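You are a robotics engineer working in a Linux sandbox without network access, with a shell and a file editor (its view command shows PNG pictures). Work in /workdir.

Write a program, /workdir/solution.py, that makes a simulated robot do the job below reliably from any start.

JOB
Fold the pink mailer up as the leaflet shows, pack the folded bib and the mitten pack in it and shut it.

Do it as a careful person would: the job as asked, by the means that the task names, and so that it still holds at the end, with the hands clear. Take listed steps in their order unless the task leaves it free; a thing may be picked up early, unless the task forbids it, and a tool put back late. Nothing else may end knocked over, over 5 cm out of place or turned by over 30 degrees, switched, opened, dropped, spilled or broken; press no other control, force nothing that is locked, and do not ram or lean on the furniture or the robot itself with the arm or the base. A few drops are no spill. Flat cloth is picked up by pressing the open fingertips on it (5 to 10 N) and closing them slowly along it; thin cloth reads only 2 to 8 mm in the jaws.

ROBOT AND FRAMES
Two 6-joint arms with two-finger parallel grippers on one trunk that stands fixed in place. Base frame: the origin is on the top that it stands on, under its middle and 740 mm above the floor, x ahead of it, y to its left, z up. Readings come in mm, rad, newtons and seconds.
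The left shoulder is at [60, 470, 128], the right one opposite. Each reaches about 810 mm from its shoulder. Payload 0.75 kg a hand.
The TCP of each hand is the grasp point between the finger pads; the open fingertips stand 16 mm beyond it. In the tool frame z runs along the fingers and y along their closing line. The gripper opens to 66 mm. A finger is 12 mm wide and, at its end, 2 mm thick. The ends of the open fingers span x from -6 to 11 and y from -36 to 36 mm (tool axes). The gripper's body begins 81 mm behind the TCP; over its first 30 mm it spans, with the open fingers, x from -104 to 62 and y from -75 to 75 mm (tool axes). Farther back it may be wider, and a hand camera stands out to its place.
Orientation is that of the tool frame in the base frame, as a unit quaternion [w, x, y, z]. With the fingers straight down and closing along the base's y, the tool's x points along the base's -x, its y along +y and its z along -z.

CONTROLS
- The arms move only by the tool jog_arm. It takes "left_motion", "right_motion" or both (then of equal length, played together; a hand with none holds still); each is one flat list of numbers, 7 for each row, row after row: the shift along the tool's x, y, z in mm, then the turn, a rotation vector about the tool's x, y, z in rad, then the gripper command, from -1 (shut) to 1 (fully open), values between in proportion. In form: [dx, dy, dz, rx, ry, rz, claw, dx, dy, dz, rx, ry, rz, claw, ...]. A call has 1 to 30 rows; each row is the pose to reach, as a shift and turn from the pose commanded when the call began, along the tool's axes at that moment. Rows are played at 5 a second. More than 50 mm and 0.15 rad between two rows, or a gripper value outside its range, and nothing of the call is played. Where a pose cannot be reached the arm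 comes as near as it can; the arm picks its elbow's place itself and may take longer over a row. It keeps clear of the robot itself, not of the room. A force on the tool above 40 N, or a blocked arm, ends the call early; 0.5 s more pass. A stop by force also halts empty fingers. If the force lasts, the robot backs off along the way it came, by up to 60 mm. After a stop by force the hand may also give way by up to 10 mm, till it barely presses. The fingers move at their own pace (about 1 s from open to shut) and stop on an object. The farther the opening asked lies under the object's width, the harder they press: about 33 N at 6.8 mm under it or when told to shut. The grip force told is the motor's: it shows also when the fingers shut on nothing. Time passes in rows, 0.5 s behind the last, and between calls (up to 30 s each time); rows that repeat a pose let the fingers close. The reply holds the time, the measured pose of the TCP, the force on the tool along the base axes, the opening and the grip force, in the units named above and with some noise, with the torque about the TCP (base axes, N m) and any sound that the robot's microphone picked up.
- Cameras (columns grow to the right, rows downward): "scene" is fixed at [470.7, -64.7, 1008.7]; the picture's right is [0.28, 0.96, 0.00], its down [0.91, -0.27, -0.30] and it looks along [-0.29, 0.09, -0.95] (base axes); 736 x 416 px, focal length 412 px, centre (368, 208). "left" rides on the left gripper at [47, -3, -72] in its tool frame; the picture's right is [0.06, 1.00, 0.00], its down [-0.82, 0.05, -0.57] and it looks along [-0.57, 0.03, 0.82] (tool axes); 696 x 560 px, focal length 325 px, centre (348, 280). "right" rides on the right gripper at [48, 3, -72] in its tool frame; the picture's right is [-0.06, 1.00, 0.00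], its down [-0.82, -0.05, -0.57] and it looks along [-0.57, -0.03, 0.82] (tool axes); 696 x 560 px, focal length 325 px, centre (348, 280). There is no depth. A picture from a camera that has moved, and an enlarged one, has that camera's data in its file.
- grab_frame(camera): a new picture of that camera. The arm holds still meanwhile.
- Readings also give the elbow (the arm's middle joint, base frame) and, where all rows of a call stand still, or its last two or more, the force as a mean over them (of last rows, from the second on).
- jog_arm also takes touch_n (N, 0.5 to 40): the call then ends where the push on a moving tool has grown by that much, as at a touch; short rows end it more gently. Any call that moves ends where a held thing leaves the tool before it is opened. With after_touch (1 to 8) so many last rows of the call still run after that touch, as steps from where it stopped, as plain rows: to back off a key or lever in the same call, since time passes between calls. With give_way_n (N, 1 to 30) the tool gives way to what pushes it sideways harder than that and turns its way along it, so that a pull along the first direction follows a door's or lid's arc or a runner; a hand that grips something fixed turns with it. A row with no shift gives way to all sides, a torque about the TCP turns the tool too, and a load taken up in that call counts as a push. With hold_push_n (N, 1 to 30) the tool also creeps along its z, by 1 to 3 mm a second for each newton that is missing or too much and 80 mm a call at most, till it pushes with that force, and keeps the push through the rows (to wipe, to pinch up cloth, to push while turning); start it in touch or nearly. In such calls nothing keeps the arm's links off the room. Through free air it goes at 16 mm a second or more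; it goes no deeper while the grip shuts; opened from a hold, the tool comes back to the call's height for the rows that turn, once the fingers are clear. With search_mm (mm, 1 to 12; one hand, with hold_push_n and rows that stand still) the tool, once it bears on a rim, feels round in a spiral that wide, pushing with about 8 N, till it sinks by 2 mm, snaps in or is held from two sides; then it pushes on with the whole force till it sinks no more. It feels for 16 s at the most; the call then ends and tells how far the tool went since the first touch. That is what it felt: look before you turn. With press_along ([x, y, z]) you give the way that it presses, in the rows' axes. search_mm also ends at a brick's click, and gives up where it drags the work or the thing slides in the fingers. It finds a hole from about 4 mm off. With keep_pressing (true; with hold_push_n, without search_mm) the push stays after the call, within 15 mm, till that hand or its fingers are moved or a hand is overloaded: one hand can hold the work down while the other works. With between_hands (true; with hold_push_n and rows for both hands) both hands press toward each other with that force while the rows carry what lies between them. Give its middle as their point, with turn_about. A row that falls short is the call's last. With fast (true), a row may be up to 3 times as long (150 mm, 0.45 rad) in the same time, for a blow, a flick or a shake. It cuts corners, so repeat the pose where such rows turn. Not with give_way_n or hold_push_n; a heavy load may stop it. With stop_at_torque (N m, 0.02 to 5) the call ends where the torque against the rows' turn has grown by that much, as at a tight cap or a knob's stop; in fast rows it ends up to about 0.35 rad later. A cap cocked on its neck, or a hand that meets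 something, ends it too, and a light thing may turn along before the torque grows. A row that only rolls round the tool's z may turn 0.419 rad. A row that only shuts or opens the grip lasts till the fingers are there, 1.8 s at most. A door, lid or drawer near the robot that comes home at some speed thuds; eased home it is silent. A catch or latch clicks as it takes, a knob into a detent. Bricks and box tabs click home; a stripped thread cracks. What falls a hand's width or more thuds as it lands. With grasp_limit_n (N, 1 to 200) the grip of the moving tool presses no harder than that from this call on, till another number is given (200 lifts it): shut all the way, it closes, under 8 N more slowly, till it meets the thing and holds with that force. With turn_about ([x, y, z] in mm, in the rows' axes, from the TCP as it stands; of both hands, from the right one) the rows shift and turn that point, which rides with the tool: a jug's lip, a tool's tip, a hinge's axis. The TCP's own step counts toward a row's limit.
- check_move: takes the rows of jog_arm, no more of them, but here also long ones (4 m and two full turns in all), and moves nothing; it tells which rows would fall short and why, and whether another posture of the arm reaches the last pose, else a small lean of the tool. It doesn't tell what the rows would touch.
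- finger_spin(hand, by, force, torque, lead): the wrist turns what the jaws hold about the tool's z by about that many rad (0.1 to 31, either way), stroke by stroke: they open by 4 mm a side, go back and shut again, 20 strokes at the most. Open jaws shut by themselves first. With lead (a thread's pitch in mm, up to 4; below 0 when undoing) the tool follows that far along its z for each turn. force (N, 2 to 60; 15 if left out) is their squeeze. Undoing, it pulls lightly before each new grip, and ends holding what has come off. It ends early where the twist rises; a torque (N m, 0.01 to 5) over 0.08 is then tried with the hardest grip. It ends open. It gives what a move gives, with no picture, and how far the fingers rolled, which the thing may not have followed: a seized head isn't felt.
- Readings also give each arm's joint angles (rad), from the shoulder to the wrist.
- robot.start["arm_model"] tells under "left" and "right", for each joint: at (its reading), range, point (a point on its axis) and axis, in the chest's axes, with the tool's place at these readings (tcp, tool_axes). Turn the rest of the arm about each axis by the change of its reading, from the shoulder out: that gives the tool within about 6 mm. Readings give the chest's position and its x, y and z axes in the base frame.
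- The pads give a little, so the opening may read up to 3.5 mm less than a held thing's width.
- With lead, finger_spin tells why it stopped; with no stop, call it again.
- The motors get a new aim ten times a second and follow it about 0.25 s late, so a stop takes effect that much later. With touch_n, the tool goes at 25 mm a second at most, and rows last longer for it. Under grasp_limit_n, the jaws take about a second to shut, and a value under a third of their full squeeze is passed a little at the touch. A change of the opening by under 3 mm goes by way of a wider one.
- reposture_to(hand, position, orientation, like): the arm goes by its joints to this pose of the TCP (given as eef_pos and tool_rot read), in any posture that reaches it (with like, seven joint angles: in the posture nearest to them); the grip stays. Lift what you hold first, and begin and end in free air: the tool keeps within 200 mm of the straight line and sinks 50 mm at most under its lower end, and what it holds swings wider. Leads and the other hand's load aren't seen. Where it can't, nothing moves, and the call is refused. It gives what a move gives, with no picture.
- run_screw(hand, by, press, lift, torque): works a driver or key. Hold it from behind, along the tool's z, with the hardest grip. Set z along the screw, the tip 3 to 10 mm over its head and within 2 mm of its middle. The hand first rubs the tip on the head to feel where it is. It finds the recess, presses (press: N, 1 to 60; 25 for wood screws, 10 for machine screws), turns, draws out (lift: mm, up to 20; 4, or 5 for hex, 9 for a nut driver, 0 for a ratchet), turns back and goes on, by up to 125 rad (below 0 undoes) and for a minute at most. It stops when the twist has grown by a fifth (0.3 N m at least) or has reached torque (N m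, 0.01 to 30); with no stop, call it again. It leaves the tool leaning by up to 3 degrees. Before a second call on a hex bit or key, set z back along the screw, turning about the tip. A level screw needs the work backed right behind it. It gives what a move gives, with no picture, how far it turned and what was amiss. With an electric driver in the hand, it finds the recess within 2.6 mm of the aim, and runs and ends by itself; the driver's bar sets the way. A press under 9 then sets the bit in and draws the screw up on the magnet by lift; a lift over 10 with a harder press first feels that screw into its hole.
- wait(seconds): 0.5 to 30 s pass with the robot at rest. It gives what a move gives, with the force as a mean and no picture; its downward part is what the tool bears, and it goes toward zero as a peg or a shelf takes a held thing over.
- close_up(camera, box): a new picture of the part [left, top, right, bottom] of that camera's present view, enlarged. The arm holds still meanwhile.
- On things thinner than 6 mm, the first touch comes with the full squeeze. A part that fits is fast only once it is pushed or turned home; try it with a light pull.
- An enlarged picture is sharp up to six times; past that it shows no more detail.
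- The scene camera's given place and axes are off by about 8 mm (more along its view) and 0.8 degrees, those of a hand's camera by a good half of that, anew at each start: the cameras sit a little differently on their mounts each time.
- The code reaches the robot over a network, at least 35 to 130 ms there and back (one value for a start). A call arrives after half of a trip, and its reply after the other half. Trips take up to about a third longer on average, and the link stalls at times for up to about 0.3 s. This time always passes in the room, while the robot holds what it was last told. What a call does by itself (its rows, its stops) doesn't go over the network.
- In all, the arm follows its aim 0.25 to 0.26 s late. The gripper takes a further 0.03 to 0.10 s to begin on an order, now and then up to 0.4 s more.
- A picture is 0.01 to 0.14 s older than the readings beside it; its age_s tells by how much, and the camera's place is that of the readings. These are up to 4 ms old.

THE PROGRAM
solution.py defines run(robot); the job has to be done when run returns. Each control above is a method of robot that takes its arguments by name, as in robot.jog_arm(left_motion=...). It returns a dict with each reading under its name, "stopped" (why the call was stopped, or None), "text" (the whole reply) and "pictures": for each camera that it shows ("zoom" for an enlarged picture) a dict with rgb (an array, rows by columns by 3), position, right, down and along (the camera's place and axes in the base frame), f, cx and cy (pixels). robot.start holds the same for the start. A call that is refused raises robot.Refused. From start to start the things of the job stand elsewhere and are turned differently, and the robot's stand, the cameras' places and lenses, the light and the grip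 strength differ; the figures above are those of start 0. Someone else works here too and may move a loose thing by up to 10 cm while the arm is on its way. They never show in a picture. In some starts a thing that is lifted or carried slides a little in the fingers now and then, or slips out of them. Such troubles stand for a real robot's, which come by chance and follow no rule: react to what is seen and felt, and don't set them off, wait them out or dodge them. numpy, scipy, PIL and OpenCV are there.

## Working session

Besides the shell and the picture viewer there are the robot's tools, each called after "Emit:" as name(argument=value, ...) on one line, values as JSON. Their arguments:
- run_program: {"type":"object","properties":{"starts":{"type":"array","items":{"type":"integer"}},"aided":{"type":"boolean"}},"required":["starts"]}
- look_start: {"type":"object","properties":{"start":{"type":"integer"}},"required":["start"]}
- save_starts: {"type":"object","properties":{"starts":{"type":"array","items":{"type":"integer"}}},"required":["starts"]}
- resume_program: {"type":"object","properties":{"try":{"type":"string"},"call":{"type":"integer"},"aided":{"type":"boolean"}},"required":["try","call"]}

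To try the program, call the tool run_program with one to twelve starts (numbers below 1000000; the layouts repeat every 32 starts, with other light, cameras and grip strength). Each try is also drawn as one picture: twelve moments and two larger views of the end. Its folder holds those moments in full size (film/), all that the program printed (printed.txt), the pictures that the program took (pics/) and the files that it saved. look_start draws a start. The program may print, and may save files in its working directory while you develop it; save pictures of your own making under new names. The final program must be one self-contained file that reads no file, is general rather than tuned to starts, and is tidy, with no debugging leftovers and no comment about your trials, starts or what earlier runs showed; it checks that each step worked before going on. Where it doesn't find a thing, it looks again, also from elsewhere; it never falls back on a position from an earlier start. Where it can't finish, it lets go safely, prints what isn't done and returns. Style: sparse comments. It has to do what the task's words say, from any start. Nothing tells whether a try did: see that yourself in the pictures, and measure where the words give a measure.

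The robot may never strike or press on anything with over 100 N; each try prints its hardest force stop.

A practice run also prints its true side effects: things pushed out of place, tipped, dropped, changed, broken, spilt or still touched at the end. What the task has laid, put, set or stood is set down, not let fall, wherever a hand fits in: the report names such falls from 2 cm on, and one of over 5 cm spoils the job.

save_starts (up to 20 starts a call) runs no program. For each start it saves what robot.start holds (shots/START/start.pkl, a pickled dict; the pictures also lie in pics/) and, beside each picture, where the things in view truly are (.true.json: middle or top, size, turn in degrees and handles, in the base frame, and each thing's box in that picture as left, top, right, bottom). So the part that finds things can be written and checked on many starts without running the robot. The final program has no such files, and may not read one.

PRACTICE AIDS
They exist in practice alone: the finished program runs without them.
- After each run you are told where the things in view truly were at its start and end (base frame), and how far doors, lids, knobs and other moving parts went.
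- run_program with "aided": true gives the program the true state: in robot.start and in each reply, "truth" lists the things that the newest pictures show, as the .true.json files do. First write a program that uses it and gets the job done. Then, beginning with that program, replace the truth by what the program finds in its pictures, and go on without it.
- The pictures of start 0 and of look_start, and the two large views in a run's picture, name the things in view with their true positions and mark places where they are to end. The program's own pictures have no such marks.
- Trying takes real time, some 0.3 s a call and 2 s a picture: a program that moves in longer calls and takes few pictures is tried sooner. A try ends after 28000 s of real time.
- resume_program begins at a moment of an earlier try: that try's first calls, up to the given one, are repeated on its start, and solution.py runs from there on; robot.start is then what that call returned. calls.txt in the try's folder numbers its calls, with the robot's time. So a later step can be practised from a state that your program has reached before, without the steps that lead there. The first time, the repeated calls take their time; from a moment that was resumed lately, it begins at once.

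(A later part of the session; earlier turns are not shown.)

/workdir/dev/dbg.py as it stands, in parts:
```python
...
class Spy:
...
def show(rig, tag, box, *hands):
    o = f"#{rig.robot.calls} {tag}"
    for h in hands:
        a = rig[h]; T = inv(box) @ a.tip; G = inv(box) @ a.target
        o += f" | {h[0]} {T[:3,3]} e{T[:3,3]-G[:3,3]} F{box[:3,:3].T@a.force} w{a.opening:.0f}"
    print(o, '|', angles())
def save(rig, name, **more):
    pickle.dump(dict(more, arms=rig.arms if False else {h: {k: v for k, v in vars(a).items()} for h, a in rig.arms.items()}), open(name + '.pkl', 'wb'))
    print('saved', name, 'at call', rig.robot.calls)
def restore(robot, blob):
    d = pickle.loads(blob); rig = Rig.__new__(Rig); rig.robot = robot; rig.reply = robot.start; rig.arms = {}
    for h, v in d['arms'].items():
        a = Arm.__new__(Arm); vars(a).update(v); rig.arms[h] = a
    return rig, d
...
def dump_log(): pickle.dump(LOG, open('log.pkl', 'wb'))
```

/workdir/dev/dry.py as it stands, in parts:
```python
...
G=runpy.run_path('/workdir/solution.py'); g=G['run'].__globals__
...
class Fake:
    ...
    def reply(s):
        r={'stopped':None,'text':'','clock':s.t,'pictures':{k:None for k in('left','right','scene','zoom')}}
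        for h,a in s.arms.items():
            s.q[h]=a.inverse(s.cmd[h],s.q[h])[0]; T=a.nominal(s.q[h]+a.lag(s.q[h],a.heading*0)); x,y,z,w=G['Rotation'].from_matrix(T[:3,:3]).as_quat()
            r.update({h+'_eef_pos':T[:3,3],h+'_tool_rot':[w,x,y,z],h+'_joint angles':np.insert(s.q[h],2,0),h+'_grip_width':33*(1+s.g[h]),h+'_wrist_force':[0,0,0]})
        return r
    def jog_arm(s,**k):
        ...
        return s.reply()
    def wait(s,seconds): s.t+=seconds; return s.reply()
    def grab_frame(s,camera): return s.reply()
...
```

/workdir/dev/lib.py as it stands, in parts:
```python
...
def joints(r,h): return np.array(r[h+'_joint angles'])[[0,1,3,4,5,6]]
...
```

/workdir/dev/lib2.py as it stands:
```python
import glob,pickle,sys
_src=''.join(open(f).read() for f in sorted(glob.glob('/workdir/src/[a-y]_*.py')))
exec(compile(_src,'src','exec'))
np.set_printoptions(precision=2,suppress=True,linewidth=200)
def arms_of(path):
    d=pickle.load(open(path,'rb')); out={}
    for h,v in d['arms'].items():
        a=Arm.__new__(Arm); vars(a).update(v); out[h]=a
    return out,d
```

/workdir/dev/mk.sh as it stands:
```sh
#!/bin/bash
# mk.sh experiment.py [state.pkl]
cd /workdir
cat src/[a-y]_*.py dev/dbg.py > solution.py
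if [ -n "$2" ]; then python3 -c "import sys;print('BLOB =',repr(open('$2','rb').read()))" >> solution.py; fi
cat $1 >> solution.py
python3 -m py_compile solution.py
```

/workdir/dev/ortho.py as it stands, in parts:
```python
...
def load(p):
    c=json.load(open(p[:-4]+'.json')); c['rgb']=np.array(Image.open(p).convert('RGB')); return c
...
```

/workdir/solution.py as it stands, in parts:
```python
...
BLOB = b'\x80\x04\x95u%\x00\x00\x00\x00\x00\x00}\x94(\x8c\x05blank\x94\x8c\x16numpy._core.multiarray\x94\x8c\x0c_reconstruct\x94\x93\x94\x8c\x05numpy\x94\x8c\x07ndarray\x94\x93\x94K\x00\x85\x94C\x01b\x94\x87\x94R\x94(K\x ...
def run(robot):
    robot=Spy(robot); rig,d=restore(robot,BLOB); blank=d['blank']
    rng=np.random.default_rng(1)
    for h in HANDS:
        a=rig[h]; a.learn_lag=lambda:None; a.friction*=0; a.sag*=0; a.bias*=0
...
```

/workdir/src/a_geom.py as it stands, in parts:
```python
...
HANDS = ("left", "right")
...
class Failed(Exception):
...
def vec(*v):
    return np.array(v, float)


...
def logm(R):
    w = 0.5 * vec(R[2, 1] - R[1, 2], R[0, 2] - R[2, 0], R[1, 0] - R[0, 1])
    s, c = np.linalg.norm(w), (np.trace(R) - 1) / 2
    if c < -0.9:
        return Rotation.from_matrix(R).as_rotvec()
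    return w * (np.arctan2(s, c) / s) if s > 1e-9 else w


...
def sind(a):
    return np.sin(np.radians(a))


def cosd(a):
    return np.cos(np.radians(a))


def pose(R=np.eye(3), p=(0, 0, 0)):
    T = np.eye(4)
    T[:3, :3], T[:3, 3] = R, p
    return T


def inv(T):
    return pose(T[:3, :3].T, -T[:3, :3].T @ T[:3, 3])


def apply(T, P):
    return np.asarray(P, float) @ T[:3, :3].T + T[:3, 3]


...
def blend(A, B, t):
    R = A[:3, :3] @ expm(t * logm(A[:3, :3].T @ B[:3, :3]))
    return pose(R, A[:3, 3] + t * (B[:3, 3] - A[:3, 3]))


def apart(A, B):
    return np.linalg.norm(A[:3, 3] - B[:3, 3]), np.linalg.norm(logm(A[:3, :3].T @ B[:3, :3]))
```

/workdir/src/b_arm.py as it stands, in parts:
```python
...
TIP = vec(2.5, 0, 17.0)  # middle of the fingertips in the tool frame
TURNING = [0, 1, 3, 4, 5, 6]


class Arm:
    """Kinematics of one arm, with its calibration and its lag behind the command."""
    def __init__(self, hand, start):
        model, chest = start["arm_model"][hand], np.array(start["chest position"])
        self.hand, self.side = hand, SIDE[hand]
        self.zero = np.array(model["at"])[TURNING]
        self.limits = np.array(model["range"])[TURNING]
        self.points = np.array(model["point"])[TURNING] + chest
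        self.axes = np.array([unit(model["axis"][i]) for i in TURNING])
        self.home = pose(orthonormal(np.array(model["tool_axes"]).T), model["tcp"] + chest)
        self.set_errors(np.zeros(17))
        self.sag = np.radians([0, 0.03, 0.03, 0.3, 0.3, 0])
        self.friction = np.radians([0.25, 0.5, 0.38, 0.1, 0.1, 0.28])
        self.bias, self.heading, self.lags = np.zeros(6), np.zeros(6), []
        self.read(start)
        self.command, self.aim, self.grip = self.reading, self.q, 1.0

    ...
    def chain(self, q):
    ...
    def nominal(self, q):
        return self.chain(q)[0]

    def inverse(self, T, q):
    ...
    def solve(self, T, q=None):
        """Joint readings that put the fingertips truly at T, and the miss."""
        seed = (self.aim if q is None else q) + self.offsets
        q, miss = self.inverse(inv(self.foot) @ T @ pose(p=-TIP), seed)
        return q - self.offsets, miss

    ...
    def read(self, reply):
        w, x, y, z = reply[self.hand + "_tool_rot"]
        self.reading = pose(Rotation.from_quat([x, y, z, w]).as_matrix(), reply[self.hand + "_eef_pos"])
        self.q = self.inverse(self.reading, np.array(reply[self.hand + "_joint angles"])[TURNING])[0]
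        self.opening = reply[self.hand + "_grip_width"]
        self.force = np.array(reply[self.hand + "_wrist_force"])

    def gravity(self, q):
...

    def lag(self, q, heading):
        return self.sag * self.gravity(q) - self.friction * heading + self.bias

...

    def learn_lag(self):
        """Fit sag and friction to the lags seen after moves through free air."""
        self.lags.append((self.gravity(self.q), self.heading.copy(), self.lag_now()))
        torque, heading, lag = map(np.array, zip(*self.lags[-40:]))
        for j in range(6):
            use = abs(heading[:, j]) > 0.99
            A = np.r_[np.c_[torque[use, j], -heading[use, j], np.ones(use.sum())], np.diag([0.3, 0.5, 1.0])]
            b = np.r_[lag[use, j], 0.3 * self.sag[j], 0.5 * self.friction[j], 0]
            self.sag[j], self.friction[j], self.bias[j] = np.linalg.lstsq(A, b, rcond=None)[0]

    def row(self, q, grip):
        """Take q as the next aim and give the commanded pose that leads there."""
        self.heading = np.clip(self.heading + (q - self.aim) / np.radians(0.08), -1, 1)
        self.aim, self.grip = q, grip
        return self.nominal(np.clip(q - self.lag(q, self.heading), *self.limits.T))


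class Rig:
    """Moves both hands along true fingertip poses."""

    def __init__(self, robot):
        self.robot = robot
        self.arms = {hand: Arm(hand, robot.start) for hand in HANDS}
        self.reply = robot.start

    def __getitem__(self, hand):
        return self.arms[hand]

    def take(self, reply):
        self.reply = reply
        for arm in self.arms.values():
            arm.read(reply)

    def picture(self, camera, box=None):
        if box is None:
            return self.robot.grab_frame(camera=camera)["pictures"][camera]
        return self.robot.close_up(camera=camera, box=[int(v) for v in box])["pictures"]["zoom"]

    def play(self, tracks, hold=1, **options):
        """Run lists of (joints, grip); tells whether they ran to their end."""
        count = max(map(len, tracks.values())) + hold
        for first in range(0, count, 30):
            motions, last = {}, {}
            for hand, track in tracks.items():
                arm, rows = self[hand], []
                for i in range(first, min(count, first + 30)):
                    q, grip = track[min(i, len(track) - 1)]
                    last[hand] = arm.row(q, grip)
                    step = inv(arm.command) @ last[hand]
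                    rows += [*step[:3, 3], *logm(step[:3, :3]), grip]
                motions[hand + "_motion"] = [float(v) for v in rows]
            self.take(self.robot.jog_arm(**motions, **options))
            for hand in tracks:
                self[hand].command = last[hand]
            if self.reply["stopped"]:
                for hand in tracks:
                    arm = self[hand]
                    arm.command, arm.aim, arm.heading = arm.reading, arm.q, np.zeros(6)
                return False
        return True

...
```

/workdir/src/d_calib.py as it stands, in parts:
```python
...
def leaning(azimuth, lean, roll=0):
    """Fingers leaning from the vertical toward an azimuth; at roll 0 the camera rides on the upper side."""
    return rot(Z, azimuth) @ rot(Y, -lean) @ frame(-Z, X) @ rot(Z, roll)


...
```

Emit:
resume_program(try="008_start4", call=36)

```text
start 4: the program ran to its end; ended at 261 s after 87 calls; force stops 0; side effects: none; picture: runs/013_start4/film.png
truly, at the start (base frame, mm): pink mailer middle [192.0, -13.0, 2.0], turned 92.0 degrees; folded bib middle [209.0, -343.0, 9.0], turned 83.0 degrees; pink mailer inside top [188.0, -13.0, 3.0], turned 92.0 degrees; mitten pack middle [263.0, 398.0, 9.0], turned 37.0 degrees; pink mailer left front ear middle [280.0, -119.0, 2.0], turned to -0.0 degrees (shut 90.0, open 0.0); pink mailer front wall middle [277.0, -10.0, 2.0], turned to 0.0 degrees (shut 90.0, open 0.0); pink mailer left outer wall middle [197.0, -133.0, 2.0], turned to -0.0 degrees (shut 90.0, open 0.0); pink mailer left wall top middle [198.0, -168.0, 2.0], turned to 0.0 degrees (shut 90.0, open 0.0); pink mailer left inner wall middle [199.0, -202.0, 2.0], turned to 0.0 degrees (shut 90.0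, open 0.0); pink mailer right front ear middle [272.0, 99.0, 2.0], turned to -0.0 degrees (shut 90.0, open 0.0); pink mailer right wall top middle [186.0, 141.0, 2.0], turned to 0.0 degrees (shut 90.0, open 0.0); pink mailer right outer wall middle [188.0, 107.0, 2.0], turned to -0.0 degrees (shut 90.0, open 0.0); pink mailer right inner wall middle [185.0, 176.0, 2.0], turned to 0.0 degrees (shut 90.0, open 0.0); pink mailer left back ear middle [112.0, -125.0, 2.0], turned to 0.0 degrees (shut 90.0, open 0.0); pink mailer back wall middle [107.0, -17.0, 2.0], turned to -0.0 degrees (shut 90.0, open 0.0); pink mailer right back ear middle [104.0, 92.0, 2.0], turned to 0.0 degrees (shut 90.0, open 0.0)
truly, at the end (base frame, mm): pink mailer middle [192.0, -13.0, 2.0], turned 92.0 degrees; folded bib middle [209.0, -343.0, 9.0], turned 83.0 degrees; pink mailer inside top [188.0, -13.0, 3.0], turned 92.0 degrees; mitten pack middle [263.0, 398.0, 9.0], turned 37.0 degrees; pink mailer right outer wall middle [188.0, 107.0, 2.0], turned to -0.0 degrees (shut 90.0, open 0.0); pink mailer right wall top middle [186.0, 141.0, 2.0], turned to 0.0 degrees (shut 90.0, open 0.0); pink mailer right back ear middle [104.0, 92.0, 2.0], turned to 0.0 degrees (shut 90.0, open 0.0); pink mailer right inner wall middle [185.0, 176.0, 2.0], turned to 0.0 degrees (shut 90.0, open 0.0); pink mailer left wall top middle [198.0, -168.0, 2.0], turned to 0.0 degrees (shut 90.0, open 0.0); pink mailer left inner wall middle [199.0, -202.0, 2.0], turned to 0.0 degrees (shut 90.0, open 0.0); pink mailer left outer wall middle [197.0, -133.0, 2.0], turned to -0.0 degrees (shut 90.0, open 0.0); pink mailer right front ear middle [272.0, 99.0, 2.0], turned to -0.0 degrees (shut 90.0, open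 0.0); pink mailer left back ear middle [112.0, -125.0, 2.0], turned to 0.0 degrees (shut 90.0, open 0.0); pink mailer back wall middle [107.0, -17.0, 2.0], turned to -0.0 degrees (shut 90.0, open 0.0); pink mailer right lid wing middle [19.0, 80.0, 2.0], turned to 0.0 degrees (shut 90.0, open 0.0); pink mailer left front ear middle [280.0, -119.0, 2.0], turned to -0.0 degrees (shut 90.0, open 0.0)
truly, parts that move: pink mailer left front ear turns from 90 (shut) to 0 (open) degrees: -0 at the start, -0 to -0 on the way, -0 at the end; pink mailer front wall turns from 90 (shut) to 0 (open) degrees: 0 at the start, 0 to 0 on the way, 0 at the end; pink mailer left outer wall turns from 90 (shut) to 0 (open) degrees: -0 at the start, -0 to -0 on the way, -0 at the end; pink mailer left wall top turns from 90 (shut) to 0 (open) degrees: 0 at the start, 0 to 0 on the way, 0 at the end; pink mailer left inner wall turns from 90 (shut) to 0 (open) degrees: 0 at the start, 0 to 0 on the way, 0 at the end; pink mailer right front ear turns from 90 (shut) to 0 (open) degrees: -0 at the start, -0 to -0 on the way, -0 at the end; pink mailer right wall top turns from 90 (shut) to 0 (open) degrees: 0 at the start, 0 to 0 on the way, 0 at the end; pink mailer right outer wall turns from 90 (shut) to 0 (open) degrees: -0 at the start, -0 to -0 on the way, -0 at the end
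clock: 94.1
left_eef_pos: [289.6, 400.8, 251.8]
left_tool_rot: [-0.008, -0.005, 1.0, -0.001]
left_wrist_force: [-2.7, 2.5, -3.0]
left_torque: [-0.04, -0.06, -0.05]
left_grip_width: 65.9
left_gripper_force: 0.0
left_joint angles: [0.288, -0.38, 0.0, 1.876, 0.007, 1.663, 0.298]
left_elbow: [8.0, 484.4, 431.5]
right_eef_pos: [291.3, -398.6, 246.7]
right_tool_rot: [-0.001, 0.001, 1.0, 0.011]
right_wrist_force: [3.5, 0.9, 1.8]
right_torque: [0.07, -0.08, -0.05]
right_grip_width: 66.1
right_gripper_force: 0.0
right_joint angles: [0.281, -0.387, 0.0, 1.897, 0.023, 1.628, 0.283]
right_elbow: [4.5, -485.8, 427.1]
chest position: [0.0, -0.0, 128.1]
chest axes: [[1.0, 0.0, 0.0], [0.0, 1.0, 0.0], [0.0, 0.0, 1.0]]
clock: 95.0
left_eef_pos: [289.7, 400.9, 252.0]
left_tool_rot: [-0.008, -0.005, 1.0, -0.001]
left_wrist_force: [-2.3, 0.8, -1.5]
left_torque: [0.05, -0.02, 0.01]
left_grip_width: 65.9
left_gripper_force: 0.0
left_joint angles: [0.288, -0.38, 0.0, 1.874, 0.005, 1.663, 0.298]
left_elbow: [8.0, 484.4, 431.5]
right_eef_pos: [288.2, -401.5, 252.0]
right_tool_rot: [-0.01, 0.001, 1.0, 0.004]
right_wrist_force: [-2.4, -2.3, -4.0]
right_torque: [0.05, -0.06, 0.08]
right_grip_width: 66.1
right_gripper_force: 0.1
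right_joint angles: [0.281, -0.384, 0.0, 1.878, 0.012, 1.667, 0.283]
right_elbow: [3.8, -485.6, 430.7]
chest position: [0.0, -0.0, 128.1]
chest axes: [[1.0, 0.0, 0.0], [0.0, 1.0, 0.0], [0.0, 0.0, 1.0]]
```

```bash
cd /workdir; cat > dev/k2.py <<'EOF'
exec(open('/workdir/dev/lib2.py').read())
A,d=arms_of('runs/008_start4/cal.pkl')
log=pickle.load(open(sys.argv[1],'rb'))
for h in HANDS:
    a=A[h]; D=[];Hd=[];Gv=[];Q=[]
    for i,e in enumerate(log):
        q=e[h]['q']; c=a.inverse(e[h]['command'],q)[0]
        D.append(np.degrees(q-c));Hd.append(e[h]['heading']);Gv.append(a.gravity(q));Q.append(q)
        if h=='left' and i<30: print(i%6,D[-1],Hd[-1].round(1),Gv[-1][1:5])
    D,Hd,Gv,Q=map(np.array,(D,Hd,Gv,Q)); k=np.arange(len(D))%6
    for j in range(6):
        u=(abs(Hd[:,j])>.99)
        M=np.c_[-Hd[:,j],Gv[:,j],np.ones(len(D)),-Hd[:,j]*abs(Gv[:,j])][u]; x=np.linalg.lstsq(M,D[u,j],rcond=1e-3)[0]; r=D[u,j]-M@x
        print(h,j,x.round(3),'std',np.std(r).round(3),'by kind',np.array([np.mean(-(r*Hd[u,j])[k[u]==m]) for m in range(6)]),np.array([np.std(r[k[u]==m]) for m in range(6)]))
EOF
python3 dev/k2.py runs/013_start4/log.pkl
```

```text
0 [-0.42  0.36  0.12 -0.01  0.11 -0.3 ] [ 1.  1.  1.  1. -1.  1.] [ 7.16  4.45 -0.41 -0.38]
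1 [-0.5   0.5   0.09 -0.13  0.07 -0.12] [ 1.  -0.1  1.   1.  -1.  -1. ] [ 7.07  4.36 -0.39 -0.4 ]
2 [-0.48  1.24  0.25 -0.02  0.11 -0.26] [ 1. -1.  1.  1. -1. -1.] [ 6.98  4.28 -0.38 -0.41]
3 [-0.44  1.24  0.27  0.32  0.05 -0.57] [ 1. -1.  1.  1. -1. -1.] [ 6.9   4.27 -0.37 -0.41]
4 [ 0.15  0.2   1.23  0.74 -0.3  -1.18] [-1.  1. -1. -1.  1.  1.] [ 7.45  4.33 -0.37 -0.4 ]
5 [ 0.07  0.4   1.02  0.42 -0.17 -0.97] [-1.  1. -1. -1.  1.  1.] [ 7.47  4.33 -0.37 -0.4 ]
0 [-0.34  0.88  0.31  0.01 -0.15 -0.32] [ 1. -1.  1. -1.  1.  1.] [ 5.21  5.32 -0.25  0.17]
1 [ 0.37  0.89  0.51 -0.14 -0.3   0.08] [-1. -1. -1.  1.  1. -1.] [ 5.15  5.33 -0.26  0.16]
2 [-0.29  0.21  1.08 -0.05 -0.38 -0.16] [ 1.  1. -1. -1.  1.  1.] [ 5.42  5.43 -0.27  0.17]
3 [-0.09  0.07  0.66 -0.37 -0.11  0.39] [-1.  1.  1.  1. -1. -1.] [ 5.42  5.43 -0.27  0.17]
4 [ 0.21  0.2   0.15  0.02  0.08 -0.2 ] [-1.  1.  1.  1. -1. -1.] [ 5.47  5.27 -0.27  0.15]
5 [ 0.3   0.16  0.22 -0.09 -0.08 -0.02] [-1.  1.  1.  1. -1. -1.] [ 5.47  5.27 -0.27  0.15]
0 [ 0.27  0.97  0.55 -0.22 -0.22  0.14] [-1. -1. -1.  1.  1. -1.] [ 5.38  5.19 -0.4  -0.02]
1 [ 0.26  0.17  0.73 -0.19 -0.25  0.07] [-1.  1. -1.  1.  1. -1.] [ 5.45  5.14 -0.4  -0.03]
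2 [ 0.26  0.26  1.02 -0.2  -0.17  0.1 ] [-1.  1. -1.  1.  1. -1.] [ 5.64  5.1  -0.4  -0.05]
3 [ 0.25  0.17  0.46 -0.3   0.18  0.24] [-0.7  1.   1.   1.  -1.  -1. ] [ 5.67  5.09 -0.4  -0.05]
4 [ 0.35  1.01  1.05  0.08 -0.24 -0.31] [-1. -1. -1. -1.  1.  1.] [ 5.53  5.13 -0.41 -0.06]
5 [ 0.33  1.01  0.98  0.05 -0.18 -0.27] [-1. -1. -1. -1.  1.  1.] [ 5.53  5.13 -0.41 -0.06]
0 [-0.39  0.77  0.88 -0.1   0.16 -0.17] [ 1. -1. -1. -1.  1.  1.] [ 5.61  5.33 -0.2   0.05]
1 [ 0.16  0.26  0.78 -0.14  0.45 -0.06] [-1.  1. -1.  1. -1. -1.] [ 6.32  5.15 -0.19  0.05]
2 [-0.47  1.13 -0.01 -0.08  0.34 -0.44] [ 1. -1.  1.  1. -1.  1.] [ 6.15  5.05 -0.19  0.05]
3 [-0.55  1.19 -0.08 -0.07  0.37 -0.52] [ 1. -1.  1.  1. -1.  1.] [ 6.12  5.05 -0.19  0.05]
4 [-0.46  0.2   0.67 -0.05  0.35 -0.72] [ 1.  1. -1.  1. -1.  1.] [ 6.32  4.96 -0.18  0.06]
5 [-0.44  0.27  0.65 -0.04  0.29 -0.57] [ 1.  1. -1.  1. -1.  1.] [ 6.33  4.96 -0.18  0.06]
0 [-0.42  0.24  1.08  0.22  0.07  0.21] [ 1.  1. -1. -1.  1. -1.] [7.37 5.65 0.02 0.25]
1 [ 0.2   1.15  0.1   0.25  0.32 -0.09] [-1.  -1.   1.   0.7 -1.  -1. ] [7.07 5.55 0.01 0.25]
2 [ 0.22  0.21  0.75  0.12  0.15 -0.06] [-1.  1. -1.  1. -1. -1.] [7.15 5.53 0.01 0.25]
3 [ 0.18  0.4   0.82  0.15  0.35 -0.11] [-1.  1. -1.  1. -1. -1.] [7.24 5.51 0.01 0.25]
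4 [ 0.05  0.29 -0.01  0.29  0.45 -0.42] [-1.   1.   1.   0.1 -1.  -0.4] [7.3  5.42 0.   0.26]
5 [ 0.06  0.31  0.06  0.29  0.37 -0.41] [-1.   1.   1.   0.1 -1.  -0.4] [7.29 5.42 0.   0.26]
left 0 [ 0.31  0.   -0.1   0.  ] std 0.115 by kind [ 0.02  0.01 -0.01  0.01 -0.01 -0.01] [0.09 0.12 0.13 0.15 0.09 0.09]
left 1 [0.23 0.07 0.2  0.03] std 0.186 by kind [ 0.   -0.02  0.05 -0.05  0.03 -0.01] [0.09 0.2  0.17 0.29 0.14 0.12]
left 2 [ 0.45  0.04  0.33 -0.02] std 0.194 by kind [ 0.04  0.02  0.03 -0.14  0.06 -0.01] [0.16 0.17 0.12 0.28 0.21 0.16]
left 3 [-0.02 -0.28 -0.07  0.65] std 0.176 by kind [ 0.01  0.04 -0.03  0.01  0.01 -0.03] [0.17 0.17 0.15 0.2  0.2  0.14]
left 4 [0.11 0.4  0.04 0.16] std 0.142 by kind [-0.03  0.03 -0.01 -0.04  0.06 -0.01] [0.13 0.14 0.16 0.18 0.11 0.11]
left 5 [ 0.2 -0.  -0.1  0. ] std 0.266 by kind [ 0.09 -0.12 -0.06  0.02  0.03  0.03] [0.18 0.3  0.23 0.27 0.28 0.21]
right 0 [ 0.3   0.   -0.03  0.  ] std 0.129 by kind [ 0.   -0.03  0.04 -0.04  0.02 -0.  ] [0.06 0.09 0.11 0.19 0.13 0.14]
right 1 [ 0.08  0.11 -0.1   0.05] std 0.221 by kind [ 0.06 -0.   -0.   -0.24  0.07  0.04] [0.16 0.27 0.15 0.38 0.15 0.15]
right 2 [0.35 0.08 0.12 0.  ] std 0.163 by kind [-0.    0.02  0.05 -0.   -0.02 -0.05] [0.15 0.14 0.21 0.16 0.13 0.13]
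right 3 [0.09 1.02 0.14 0.12] std 0.208 by kind [ 0.06 -0.02  0.08 -0.03 -0.02 -0.06] [0.2  0.21 0.28 0.17 0.14 0.18]
right 4 [0.03 0.6  0.07 0.23] std 0.177 by kind [ 0.01 -0.13  0.03  0.12 -0.01 -0.03] [0.2  0.18 0.19 0.16 0.15 0.14]
right 5 [ 0.31  0.   -0.08  0.  ] std 0.285 by kind [ 0.1  -0.07  0.07 -0.05 -0.01 -0.05] [0.23 0.26 0.33 0.33 0.26 0.27]
```

```bash
cd /workdir; cat > dev/k3.py <<'EOF'
exec(open('/workdir/dev/lib2.py').read())
A,d=arms_of('runs/008_start4/cal.pkl')
log=pickle.load(open(sys.argv[1],'rb'))
for h in HANDS:
    a=A[h]; C=[];Q=[];Gv=[];Js=[];Tau=[]
    for i,e in enumerate(log):
        q=e[h]['q']; c=a.inverse(e[h]['command'],q)[0]; C.append(c);Q.append(q);Gv.append(a.gravity(q))
        P,pts,ax=a.chain(q); Js.append(np.c_[np.cross(ax,apply(P,TIP)-pts),ax*100].T)
    C,Q,Gv,Js=map(np.array,(C,Q,Gv,Js))
    def model(x,mode):
        f,fg,s,b=x[:24].reshape(4,6); out=[]
        for i in range(1,len(C)):
            mid=C[i]+np.radians(s*Gv[i]+b); w=np.radians(f+fg*abs(Gv[i]))
            if mode>0:
                P=a.nominal(Q[i]); _,pts,ax=a.chain(Q[i]); J=np.c_[np.cross(ax,vec(250,a.side*150,100)-pts),ax].T
                mid=mid+np.linalg.solve(J,np.r_[x[24:27],np.radians(x[27:30])])
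            out.append(np.clip(Q[i-1],mid-w,mid+w))
        return np.array(out)
    for mode in(0,1):
        def res(x): return np.r_[np.einsum('nij,nj->ni',Js[1:],Q[1:]-model(x,mode)).ravel(),x[6:12]*3,x[12:18]*.3,x[18:24]*(1 if mode==0 else 10),x[24:]*.2]
        x=least_squares(res,np.r_[[.3]*6,np.zeros(24)],max_nfev=15).x
        print(h,mode);print(x.reshape(5,6).round(3)); r=res(x)[:6*(len(C)-1)].reshape(-1,6); print('rms',r.std(0),'joint',np.degrees(Q[1:]-model(x,mode)).std(0))
        k=np.arange(1,len(C))%6; print([np.linalg.norm(r[k==m,:3],axis=1).mean().round(2) for m in range(6)])
EOF
python3 dev/k3.py runs/013_start4/log.pkl
```

```text
left 0
[[ 0.34  0.04  0.42  0.08  0.09  0.23]
 [ 0.    0.06 -0.    0.06  0.03 -0.  ]
 [ 0.    0.11  0.04  0.47  0.51 -0.01]
 [-0.07 -0.    0.31  0.    0.03 -0.05]
 [ 0.    0.    0.    0.    0.    0.  ]]
rms [0.42 0.38 0.38 0.16 0.21 0.22] joint [0.08 0.08 0.11 0.18 0.14 0.25]
[np.float64(0.68), np.float64(0.7), np.float64(0.61), np.float64(0.63), np.float64(0.66), np.float64(0.43)]
left 1
[[ 0.34  0.09  0.34  0.07  0.1   0.23]
 [ 0.    0.06  0.01  0.07  0.01 -0.  ]
 [ 0.    0.12  0.1   0.76  0.58 -0.  ]
 [-0.    0.02  0.04 -0.03 -0.   -0.  ]
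 [ 0.44 -0.17  0.92 -0.16 -0.03  0.06]]
rms [0.42 0.38 0.37 0.16 0.21 0.21] joint [0.08 0.07 0.12 0.18 0.14 0.25]
[np.float64(0.66), np.float64(0.72), np.float64(0.6), np.float64(0.62), np.float64(0.69), np.float64(0.42)]
right 0
[[ 0.32  0.23  0.7   0.12  0.08  0.32]
 [-0.    0.04 -0.05  0.14  0.1  -0.  ]
 [ 0.    0.09  0.17  0.64  0.35  0.02]
 [ 0.01  0.06 -0.38 -0.06  0.05  0.04]
 [ 0.    0.    0.    0.    0.    0.  ]]
rms [0.46 0.38 0.44 0.23 0.19 0.25] joint [0.1  0.09 0.11 0.19 0.18 0.25]
[np.float64(0.57), np.float64(0.57), np.float64(0.68), np.float64(0.69), np.float64(0.83), np.float64(0.66)]
right 1
[[ 0.32  0.24  0.7   0.1   0.07  0.29]
 [ 0.    0.04 -0.06  0.13  0.09  0.  ]
 [-0.    0.1   0.13  0.71  0.43  0.02]
 [ 0.    0.02 -0.03  0.   -0.02  0.03]
 [ 0.29  0.34  0.57  0.04 -0.02  0.07]]
rms [0.45 0.39 0.44 0.24 0.19 0.25] joint [0.1  0.1  0.12 0.17 0.18 0.23]
[np.float64(0.55), np.float64(0.63), np.float64(0.66), np.float64(0.73), np.float64(0.8), np.float64(0.68)]
```

```bash
cd /workdir; cat > dev/k4.py <<'EOF'
exec(open('/workdir/dev/lib2.py').read())
A,d=arms_of('runs/008_start4/cal.pkl')
log=pickle.load(open('runs/013_start4/log.pkl','rb'))
for h in HANDS:
    a=A[h]; rows=[]
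    for i,e in enumerate(log):
        if i%6==4: continue
        q=e[h]['q']; c=a.inverse(e[h]['command'],q)[0]
        P,pts,ax=a.chain(q); J=np.c_[np.cross(ax,P[:3,3]-pts)/1000,ax].T
        rows.append((q-c,a.gravity(q),J,np.r_[e['reply'][h+'_wrist_force'],e['reply'][h+'_torque']]))
    for lam in(0,.03,.1,.3,1,3,10):
        M=[];b=[]
        for l,g,J,w in rows:
            W=np.diag([1,1,1,lam,lam,lam]) if lam<=1 else np.eye(6)
            if lam==0: K=np.linalg.pinv(J[:3].T)
            elif lam<=1: K=(np.linalg.solve(J@J.T+np.diag([1e-6]*3+[1/lam-1]*3),J))[:3]
            else: K=(np.linalg.solve(J@J.T+np.eye(6)*lam*1e-3,J))[:3]
            M.append(np.c_[K*l,(K*g)[:,1:5]]); b.append(w[:3])
        M=np.concatenate(M);b=np.concatenate(b); x=np.linalg.lstsq(M,b,rcond=None)[0]
        print(h,lam,x,np.std(M@x-b).round(2),np.std(b).round(2))
EOF
python3 dev/k4.py
```

```text
left 0 [    43.82     63.9     211.1      72.38     89.87 -17116.56     -0.09     -0.37     -0.8      -0.27] 1.07 2.36
left 0.03 [ 41.28  63.92 208.91  79.77  92.58 666.9   -0.09  -0.36  -0.91  -0.36] 1.06 2.36
left 0.1 [ 40.83  65.8  203.13  77.13  93.48 210.98  -0.1   -0.35  -0.87  -0.36] 1.03 2.36
left 0.3 [ 39.13  71.7  182.28  65.47  88.98  65.47  -0.11  -0.31  -0.75  -0.35] 0.96 2.36
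left 1 [ 28.87  87.61  80.74 -14.15  -8.61   7.41  -0.13  -0.12   0.8    0.6 ] 0.76 2.36
left 3 [ 30.84  92.94  88.32 -15.46  -7.95   7.92  -0.14  -0.13   0.88   0.64] 0.76 2.36
left 10 [ 35.37 104.67 105.92 -19.05  -6.3    8.7   -0.15  -0.15   1.04   0.7 ] 0.77 2.36
right 0 [  58.88   74.29  169.17   68.87  118.6  8756.1    -0.11   -0.3    -1.19   -0.72] 1.22 2.27
right 0.03 [ 57.75  74.86 167.94  69.73 119.62 127.12  -0.11  -0.3   -1.14  -0.72] 1.21 2.27
right 0.1 [ 56.38  75.99 164.53  68.29 120.74  62.54  -0.11  -0.29  -1.1   -0.72] 1.18 2.27
right 0.3 [ 51.99  79.73 150.86  64.18 116.56  37.63  -0.12  -0.26  -1.07  -0.72] 1.11 2.27
right 1 [35.4  88.08 75.23 -2.24  2.76  0.08 -0.13 -0.13  0.18  0.02] 0.92 2.27
right 3 [38.6  93.72 81.76  2.3   3.74 -0.44 -0.14 -0.14  0.09 -0.  ] 0.92 2.27
right 10 [ 45.14 106.27  96.72  13.35   6.48  -1.41  -0.16  -0.16  -0.12  -0.07] 0.93 2.27
```

```bash
cd /workdir; cp src/b_arm.py dev/b_arm_old.py; python3 - <<'EOF'
s=open('/workdir/src/b_arm.py').read()
s=s.replace('''TURNING = [0, 1, 3, 4, 5, 6]
''','''TURNING = [0, 1, 3, 4, 5, 6]
STIFFNESS = vec(43, 265, 227, 25, 37, 10.4) * 1000  # N mm / rad
NO_PUSH = np.zeros(3)
''')
s=s.replace('''np.radians([0, 0.03, 0.03, 0.3, 0.3, 0])''','''np.radians([0, 0.09, 0.1, 0.6, 0.5, 0])''')
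s=s.replace('''np.radians([0.25, 0.5, 0.38, 0.1, 0.1, 0.28])''','''np.radians([0.33, 0.47, 0.43, 0.1, 0.1, 0.27])''')
s=s.replace('''        self.bias, self.heading, self.lags = np.zeros(6), np.zeros(6), []
''','''        self.prior = np.c_[self.sag, self.friction]
        self.heading, self.lags, self.push, self.anchored = np.zeros(6), [], NO_PUSH, False
''')
a=s.index('    def lag(self, q, heading):'); b=s.index('class Rig:')
s=s[:a]+'''    def learn_lag(self):
        """Fit sag and friction to the lags seen after moves through free air."""
        self.lags.append((self.gravity(self.q), self.heading.copy(), self.q - self.inverse(self.command, self.q)[0]))
        torque, heading, lag = map(np.array, zip(*self.lags[-40:]))
        for j in range(6):
            use, trust = abs(heading[:, j]) > 0.99, np.diag([2.0 if j < 3 else 0.6, 1.5])
            A, b = np.r_[np.c_[torque[use, j], -heading[use, j]], trust], np.r_[lag[use, j], trust @ self.prior[j]]
            self.sag[j], self.friction[j] = np.linalg.lstsq(A, b, rcond=None)[0]

    def jacobian(self, q):
        T, points, axes = self.chain(q)
        return self.foot[:3, :3] @ np.cross(axes, apply(T, TIP) - points).T

    def row(self, q, push, grip):
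        """Take q as the next aim and give the commanded pose that leads there and pushes so."""
        self.heading = np.clip(self.heading + (q - self.aim) / np.radians(0.05), -1, 1)
        self.aim, self.push, self.grip = q, push, grip
        lead = self.friction * self.heading - self.sag * self.gravity(q) + push @ self.jacobian(q) / STIFFNESS
        return self.nominal(np.clip(q + lead, *self.limits.T))


class Step:
    """A fingertip pose to reach, the push to give there and the grip command."""

    def __init__(self, T, push=NO_PUSH, grip=None):
        self.T, self.push, self.grip = T, np.asarray(push, float), grip


'''+s[b:]
a=s.index('    def play(self')
s=s[:a]+'''    def anchor(self, hand):
        """Rows count from the last command, so give one that is known exactly."""
        arm = self[hand]
        T = arm.row(arm.q, NO_PUSH, arm.grip)
        x, y, z, w = Rotation.from_matrix(T[:3, :3]).as_quat().tolist()
        self.take(self.robot.reposture_to(hand=hand, position=T[:3, 3].tolist(), orientation=[w, x, y, z]))
        arm.command, arm.anchored = T, True

    def play(self, tracks, hold=1, **options):
        """Run lists of (joints, push, grip); tells whether they ran to their end."""
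        count = max(map(len, tracks.values())) + hold
        for first in range(0, count, 30):
            motions, last = {}, {}
            for hand, track in tracks.items():
                arm, rows = self[hand], []
                for i in range(first, min(count, first + 30)):
                    last[hand] = arm.row(*track[min(i, len(track) - 1)])
                    step = inv(arm.command) @ last[hand]
                    rows += [*step[:3, 3], *logm(step[:3, :3]), arm.grip]
                motions[hand + "_motion"] = [float(v) for v in rows]
            self.take(self.robot.jog_arm(**motions, **options))
            for hand in tracks:
                self[hand].command = last[hand]
            if self.reply["stopped"]:
                for hand in tracks:
                    arm = self[hand]
                    arm.command, arm.aim, arm.heading = arm.reading, arm.q, np.zeros(6)
                    arm.push, arm.anchored = NO_PUSH, False
                return False
        return True

    def move(self, speed=100, hold=1, options={}, **paths):
        """Straight lines through the given steps or poses, at speed mm/s."""
        tracks = {hand: [] for hand in paths}
        now = {hand: (self[hand].target, self[hand].aim, self[hand].push, self[hand].grip) for hand in paths}
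        turn = min(0.1, 0.03 + speed / 1000)
        for i in range(max(map(len, paths.values()))):
            goals = {hand: path[min(i, len(path) - 1)] for hand, path in paths.items()}
            goals = {hand: goal if isinstance(goal, Step) else Step(goal) for hand, goal in goals.items()}
            count = 1
            for hand, goal in goals.items():
                shift, angle = apart(now[hand][0], goal.T)
                rise = np.linalg.norm(goal.push - now[hand][2])
                count = max(count, int(max(shift / (speed / 5), angle / turn, rise / 1.5) + 0.99))
            for hand, goal in goals.items():
                T, q, push, grip = now[hand]
                grip = grip if goal.grip is None else goal.grip
                for t in np.arange(1, count + 1) / count:
                    q, miss = self[hand].solve(blend(T, goal.T, t), q)
                    if miss > 3:
                        raise Failed(f"the {hand} hand cannot reach {np.round(goal.T[:3, 3])}")
                    tracks[hand].append((q, push + (goal.push - push) * t, grip))
                now[hand] = goal.T, q, goal.push, grip
        return self.play(tracks, hold, **options)

    def swing(self, goals, grips={}):
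        """Through free air, by the joints."""
        count = 1
        for hand, q in goals.items():
            arm = self[hand]
            if not arm.anchored:
                self.anchor(hand)
            way = [arm.nominal(arm.aim + (q - arm.aim) * t) for t in np.linspace(0, 1, 9)]
            for A, B in zip(way, way[1:]):
                d, a = apart(A, B)
                count = max(count, int(8 * max(d / 36, a / 0.115)) + 1)
        shares = np.r_[np.arange(1, count) / count, 1 - 0.3 / count, 1]
        if not self.play({hand: [(self[hand].aim + (q - self[hand].aim) * t, NO_PUSH, grips.get(hand, self[hand].grip))
                                 for t in shares] for hand, q in goals.items()}, hold=2):
            raise Failed("an arm was stopped on its way")
        for hand in goals:
            self[hand].learn_lag()
'''
open('/workdir/src/b_arm.py','w').write(s)
d=pickle=None
import pickle,numpy as np
d=pickle.load(open('/workdir/runs/008_start4/cal.pkl','rb'))
for h,v in d['arms'].items():
    v['sag']=np.radians([0,.1,.1,.6,.5,0]); v['friction']=np.radians([.33,.47,.43,.1,.1,.27]); v['prior']=np.c_[v['sag'],v['friction']]
    v['lags']=[]; v['push']=np.zeros(3); v['anchored']=False; del v['bias']
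pickle.dump(d,open('/workdir/dev/s4.pkl','wb'))
s=open('/workdir/dev/dry.py').read()
s=s.replace("T=a.nominal(s.q[h]+a.lag(s.q[h],a.heading*0))","T=a.nominal(s.q[h]+a.sag*a.gravity(s.q[h]))")
s=s.replace("    def wait(","    def reposture_to(s,hand,position,orientation,like=None):\n        w,x,y,z=orientation; s.cmd[hand]=G['pose'](G['Rotation'].from_quat([x,y,z,w]).as_matrix(),position); s.t+=1; return s.reply()\n    def wait(")
open('/workdir/dev/dry.py','w').write(s)
EOF
cat > dev/e8.py <<'EOF'
def run(robot):
    robot=Spy(robot); rig,d=restore(robot,BLOB); blank=d['blank']
    L,Rr=rig['left'],rig['right']; B=blank[:3,:3]
    H=lambda *p: blank@pose(leaning(90,35,-90),p)
    Rl=leaning(-130,40,90)
    T=lambda *p: blank@pose(Rl,p)
    A=lambda a,r,f=0: Step(T(54+r*cosd(a),55,1.5+r*sind(a)),B@vec(-cosd(a),0,-sind(a))*f)
    rig.swing({'right':Rr.solve(H(-20,-50,40))[0],'left':L.solve(T(126,55,40))[0]},grips={'right':-1,'left':-1})
    rig.move(50,right=[H(-20,-50,10)],left=[T(126,55,10)]); show(rig,'over',blank,'right','left')
    sh=lambda tag,h='left': show(rig,tag,blank,h)
    for f in((0,0,-2),(0,0,-5),(0,0,-10),(2,0,-10),(-2,0,-10),(0,3,-10),(0,-3,-10),(0,0,-10),(0,0,-6)):
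        rig.move(15,right=[Step(H(-20,-50,3),B@vec(*f))]); sh(f,'right')
    rig.move(15,left=[Step(T(126,55,0.5),(0,0,-.5))]); sh('down')
    rig.move(15,left=[Step(T(118,55,0.5),(0,0,-.5))]); sh('touch')
    rig.move(15,left=[Step(T(117,55,0.5),B@vec(-3,0,0))]); sh('push')
    for a in(3,8,15,25,40):
        rig.move(15,left=[A(a,64,3)]); sh(a)
    rig.picture('right')
    rig.move(40,left=[A(40,64),A(40,80),T(135,55,4)]); sh('back')
    rig.move(40,left=[T(100,55,4)]); sh('under')
    for top in(60,90,110,130,150):
        rig.move(50,left=[A(a,50) for a in range(top-40,top+1,10)]); sh(top)
        if top in(90,130): rig.picture('right')
        rig.move(50,left=[A(a,52) for a in range(top,top-61,-10) if a>=10]); sh('rel')
    rig.picture('right')
    for i in range(2): robot.wait(seconds=4); sh('wait')
    dump_log(); save(rig,'end',blank=blank)
EOF
dev/mk.sh dev/e8.py dev/s4.pkl; python3 dev/dry.py
```

```text
dry ok 31 moves 67 s
```

Emit:
resume_program(try="008_start4", call=36, aided=true)

```text
start 4: the program ran to its end; ended at 162 s after 39 calls; force stops 0; side effects: gift box is still touched; picture: runs/014_start4/film.png
truly, at the start (base frame, mm): pink mailer middle [192.0, -13.0, 2.0], turned 92.0 degrees; folded bib middle [209.0, -343.0, 9.0], turned 83.0 degrees; pink mailer inside top [188.0, -13.0, 3.0], turned 92.0 degrees; mitten pack middle [263.0, 398.0, 9.0], turned 37.0 degrees; pink mailer left front ear middle [280.0, -119.0, 2.0], turned to -0.0 degrees (shut 90.0, open 0.0); pink mailer front wall middle [277.0, -10.0, 2.0], turned to 0.0 degrees (shut 90.0, open 0.0); pink mailer left outer wall middle [197.0, -133.0, 2.0], turned to -0.0 degrees (shut 90.0, open 0.0); pink mailer left wall top middle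 [198.0, -168.0, 2.0], turned to 0.0 degrees (shut 90.0, open 0.0); pink mailer left inner wall middle [199.0, -202.0, 2.0], turned to 0.0 degrees (shut 90.0, open 0.0); pink mailer right front ear middle [272.0, 99.0, 2.0], turned to -0.0 degrees (shut 90.0, open 0.0); pink mailer right wall top middle [186.0, 141.0, 2.0], turned to 0.0 degrees (shut 90.0, open 0.0); pink mailer right outer wall middle [188.0, 107.0, 2.0], turned to -0.0 degrees (shut 90.0, open 0.0); pink mailer right inner wall middle [185.0, 176.0, 2.0], turned to 0.0 degrees (shut 90.0, open 0.0); pink mailer left back ear middle [112.0, -125.0, 2.0], turned to 0.0 degrees (shut 90.0, open 0.0); pink mailer back wall middle [107.0, -17.0, 2.0], turned to -0.0 degrees (shut 90.0, open 0.0); pink mailer right back ear middle [104.0, 92.0, 2.0], turned to 0.0 degrees (shut 90.0, open 0.0)
truly, at the end (base frame, mm): pink mailer middle [183.0, -10.0, 2.0], turned 99.0 degrees; folded bib middle [209.0, -343.0, 9.0], turned 83.0 degrees; pink mailer inside top [179.0, -11.0, 3.0], turned 99.0 degrees; mitten pack middle [263.0, 398.0, 9.0], turned 37.0 degrees; pink mailer left outer wall middle [200.0, -129.0, 2.0], turned to 0.0 degrees (shut 90.0, open 0.0); pink mailer left back ear middle [116.0, -130.0, 2.0], turned to 0.1 degrees (shut 90.0, open 0.0); pink mailer front wall middle [267.0, 3.0, 2.0], turned to 0.1 degrees (shut 90.0, open 0.0); pink mailer right front ear middle [250.0, 110.0, 2.0], turned to -0.0 degrees (shut 90.0, open 0.0); pink mailer back wall middle [98.0, -23.0, 2.0], turned to 0.0 degrees (shut 90.0, open 0.0); pink mailer left front ear middle [282.0, -105.0, 2.0], turned to 0.0 degrees (shut 90.0, open 0.0); pink mailer right outer wall middle [165.0, 109.0, 2.0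], turned to 0.0 degrees (shut 90.0, open 0.0); pink mailer left inner wall middle [211.0, -197.0, 2.0], turned to -0.0 degrees (shut 90.0, open 0.0); pink mailer right wall top middle [160.0, 143.0, 2.0], turned to -0.0 degrees (shut 90.0, open 0.0); pink mailer left lid wing middle [30.0, -134.0, 2.0], turned to 0.0 degrees (shut 90.0, open 0.0); pink mailer lid middle [15.0, -35.0, 2.0], turned to -0.0 degrees (shut 90.0, open 0.0); pink mailer right inner wall middle [155.0, 177.0, 2.0], turned to -0.0 degrees (shut 90.0, open 0.0)
truly, parts that move: pink mailer left front ear turns from 90 (shut) to 0 (open) degrees: -0 at the start, -0 to -0 on the way, 0 at the end; pink mailer front wall turns from 90 (shut) to 0 (open) degrees: 0 at the start, 0 to 0.1 on the way, 0.1 at the end; pink mailer left outer wall turns from 90 (shut) to 0 (open) degrees: -0 at the start, -0 to -0 on the way, 0 at the end; pink mailer left wall top turns from 90 (shut) to 0 (open) degrees: 0 at the start, 0 to 0 on the way, -0 at the end; pink mailer left inner wall turns from 90 (shut) to 0 (open) degrees: 0 at the start, 0 to 0 on the way, -0 at the end; pink mailer right front ear turns from 90 (shut) to 0 (open) degrees: -0 at the start, -0 to -0 on the way, -0 at the end; pink mailer right wall top turns from 90 (shut) to 0 (open) degrees: 0 at the start, 0 to 0 on the way, -0 at the end; pink mailer right outer wall turns from 90 (shut) to 0 (open) degrees: -0 at the start, -0 to 0.1 on the way, 0 at the end
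x [192.0, -13.0, 2.0] 2 t0 
#12 (0, 0, -10) | r [-21.9 -50.    2.6] e[-1.9  0.  -0.4] F[ 0.3 -2.1 12.8] w0 | box [192.0, -13.0, 2.0] 2 t0 
#13 (0, 0, -6) | r [-21.9 -49.9   2.7] e[-1.9  0.1 -0.3] F[ 0.2 -1.5 10.3] w0 | box [192.0, -13.0, 2.0] 2 t0 
#14 down | l [125.2  55.    0.4] e[-0.8  0.  -0.1] F[0.5 2.1 4.2] w0 | box [192.0, -13.0, 2.0] 2 t0 
#15 touch | l [123.5  56.4   0.4] e[ 5.5  1.4 -0.1] F[ 6.  -2.9  0.5] w0 | box [192.0, -13.0, 2.0] 2 t0 
#16 push | l [109.5  52.7   0.5] e[-7.5 -2.3  0. ] F[ 7.  -2.3 -2. ] w0 | box [184.0, -10.0, 2.0] 8 t0 
#17 3 | l [108.6  52.9   2. ] e[-9.3 -2.1 -2.8] F[ 1.6  1.  -2.8] w0 | box [183.0, -10.0, 2.0] 8 t0 
#18 8 | l [101.8  50.7   7.6] e[-15.5  -4.3  -2.8] F[ 0.4 -0.5 -2.9] w0 | box [183.0, -10.0, 2.0] 8 t0 
#19 15 | l [100.2  50.3  14. ] e[-15.6  -4.7  -4.1] F[ 4.3 -3.9 -1.3] w0 | box [183.0, -10.0, 2.0] 8 t0 
#20 25 | l [95.8 52.2 21.8] e[-16.2  -2.8  -6.7] F[ 3.3 -4.8 -3. ] w0 | box [183.0, -10.0, 2.0] 8 t0 
#21 40 | l [89.7 53.1 35.8] e[-13.3  -1.9  -6.8] F[ 3.7 -4.2 -1.8] w0 | box [183.0, -10.0, 2.0] 8 t0 
#23 back | l [135.6  55.3   3.5] e[ 0.6  0.3 -0.5] F[-3.7  2.8  1. ] w0 | box [183.0, -10.0, 2.0] 8 t0 
#24 under | l [107.6  58.2   0.2] e[ 7.6  3.2 -3.8] F[ 7.6 -3.8 -1.9] w0 | box [183.0, -10.0, 2.0] 8 t0 
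#25 60 | l [78.7 55.2 41.6] e[-0.3  0.2 -3.2] F[ 4.2 -3.8 -2. ] w0 | box [183.0, -10.0, 2.0] 9 t0 
#26 rel | l [106.1  54.4  10.9] e[ 0.9 -0.6  0.4] F[-4.3  3.   1.2] w0 | box [183.0, -10.0, 2.0] 9 t0 
#27 90 | l [53.9 55.4 48.6] e[-0.1  0.4 -2.9] F[ 4.  -3.9 -2. ] w0 | box [183.0, -10.0, 2.0] 9 t0 
#29 rel | l [99.5 55.  27.3] e[ 0.5 -0.  -0.2] F[-3.7  3.7  0.2] w0 | box [183.0, -10.0, 2.0] 9 t0 
#30 110 | l [36.3 55.4 45.3] e[-0.6  0.4 -3.2] F[ 4.  -4.3 -2.2] w0 | box [183.0, -10.0, 2.0] 9 t0 
#31 rel | l [88.2 55.2 41.5] e[0.7 0.2 0.1] F[-2.9  3.5  0.2] w0 | box [183.0, -10.0, 2.0] 9 t0 
#32 130 | l [21.3 54.8 37.7] e[-0.5 -0.2 -2.1] F[ 2.6 -4.6 -2.2] w0 | box [183.0, -10.0, 2.0] 9 t0 
#34 rel | l [71.9 55.6 50.3] e[ 0.1  0.6 -0.1] F[-3.9  3.8  0.5] w0 | box [183.0, -10.0, 2.0] 9 t0 
#35 150 | l [10.5 55.7 25.3] e[-0.2  0.7 -1.2] F[0.1 0.5 1.5] w0 | box [183.0, -10.0, 2.0] 9 t0 
#36 rel | l [54.8 54.6 53.8] e[ 0.8 -0.4  0.3] F[-4.3  4.6  0.6] w0 | box [183.0, -10.0, 2.0] 9 t0 
#38 wait | l [54.8 54.6 53.8] e[ 0.8 -0.4  0.3] F[-4.3  4.6  0.6] w0 | box [183.0, -10.0, 2.0] 9 t0 
#39 wait | l [54.8 54.6 53.8] e[ 0.8 -0.4  0.3] F[-4.3  4.6  0.6] w0 | box [183.0, -10.0, 2.0] 9 t0 
saved end at call 39
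```

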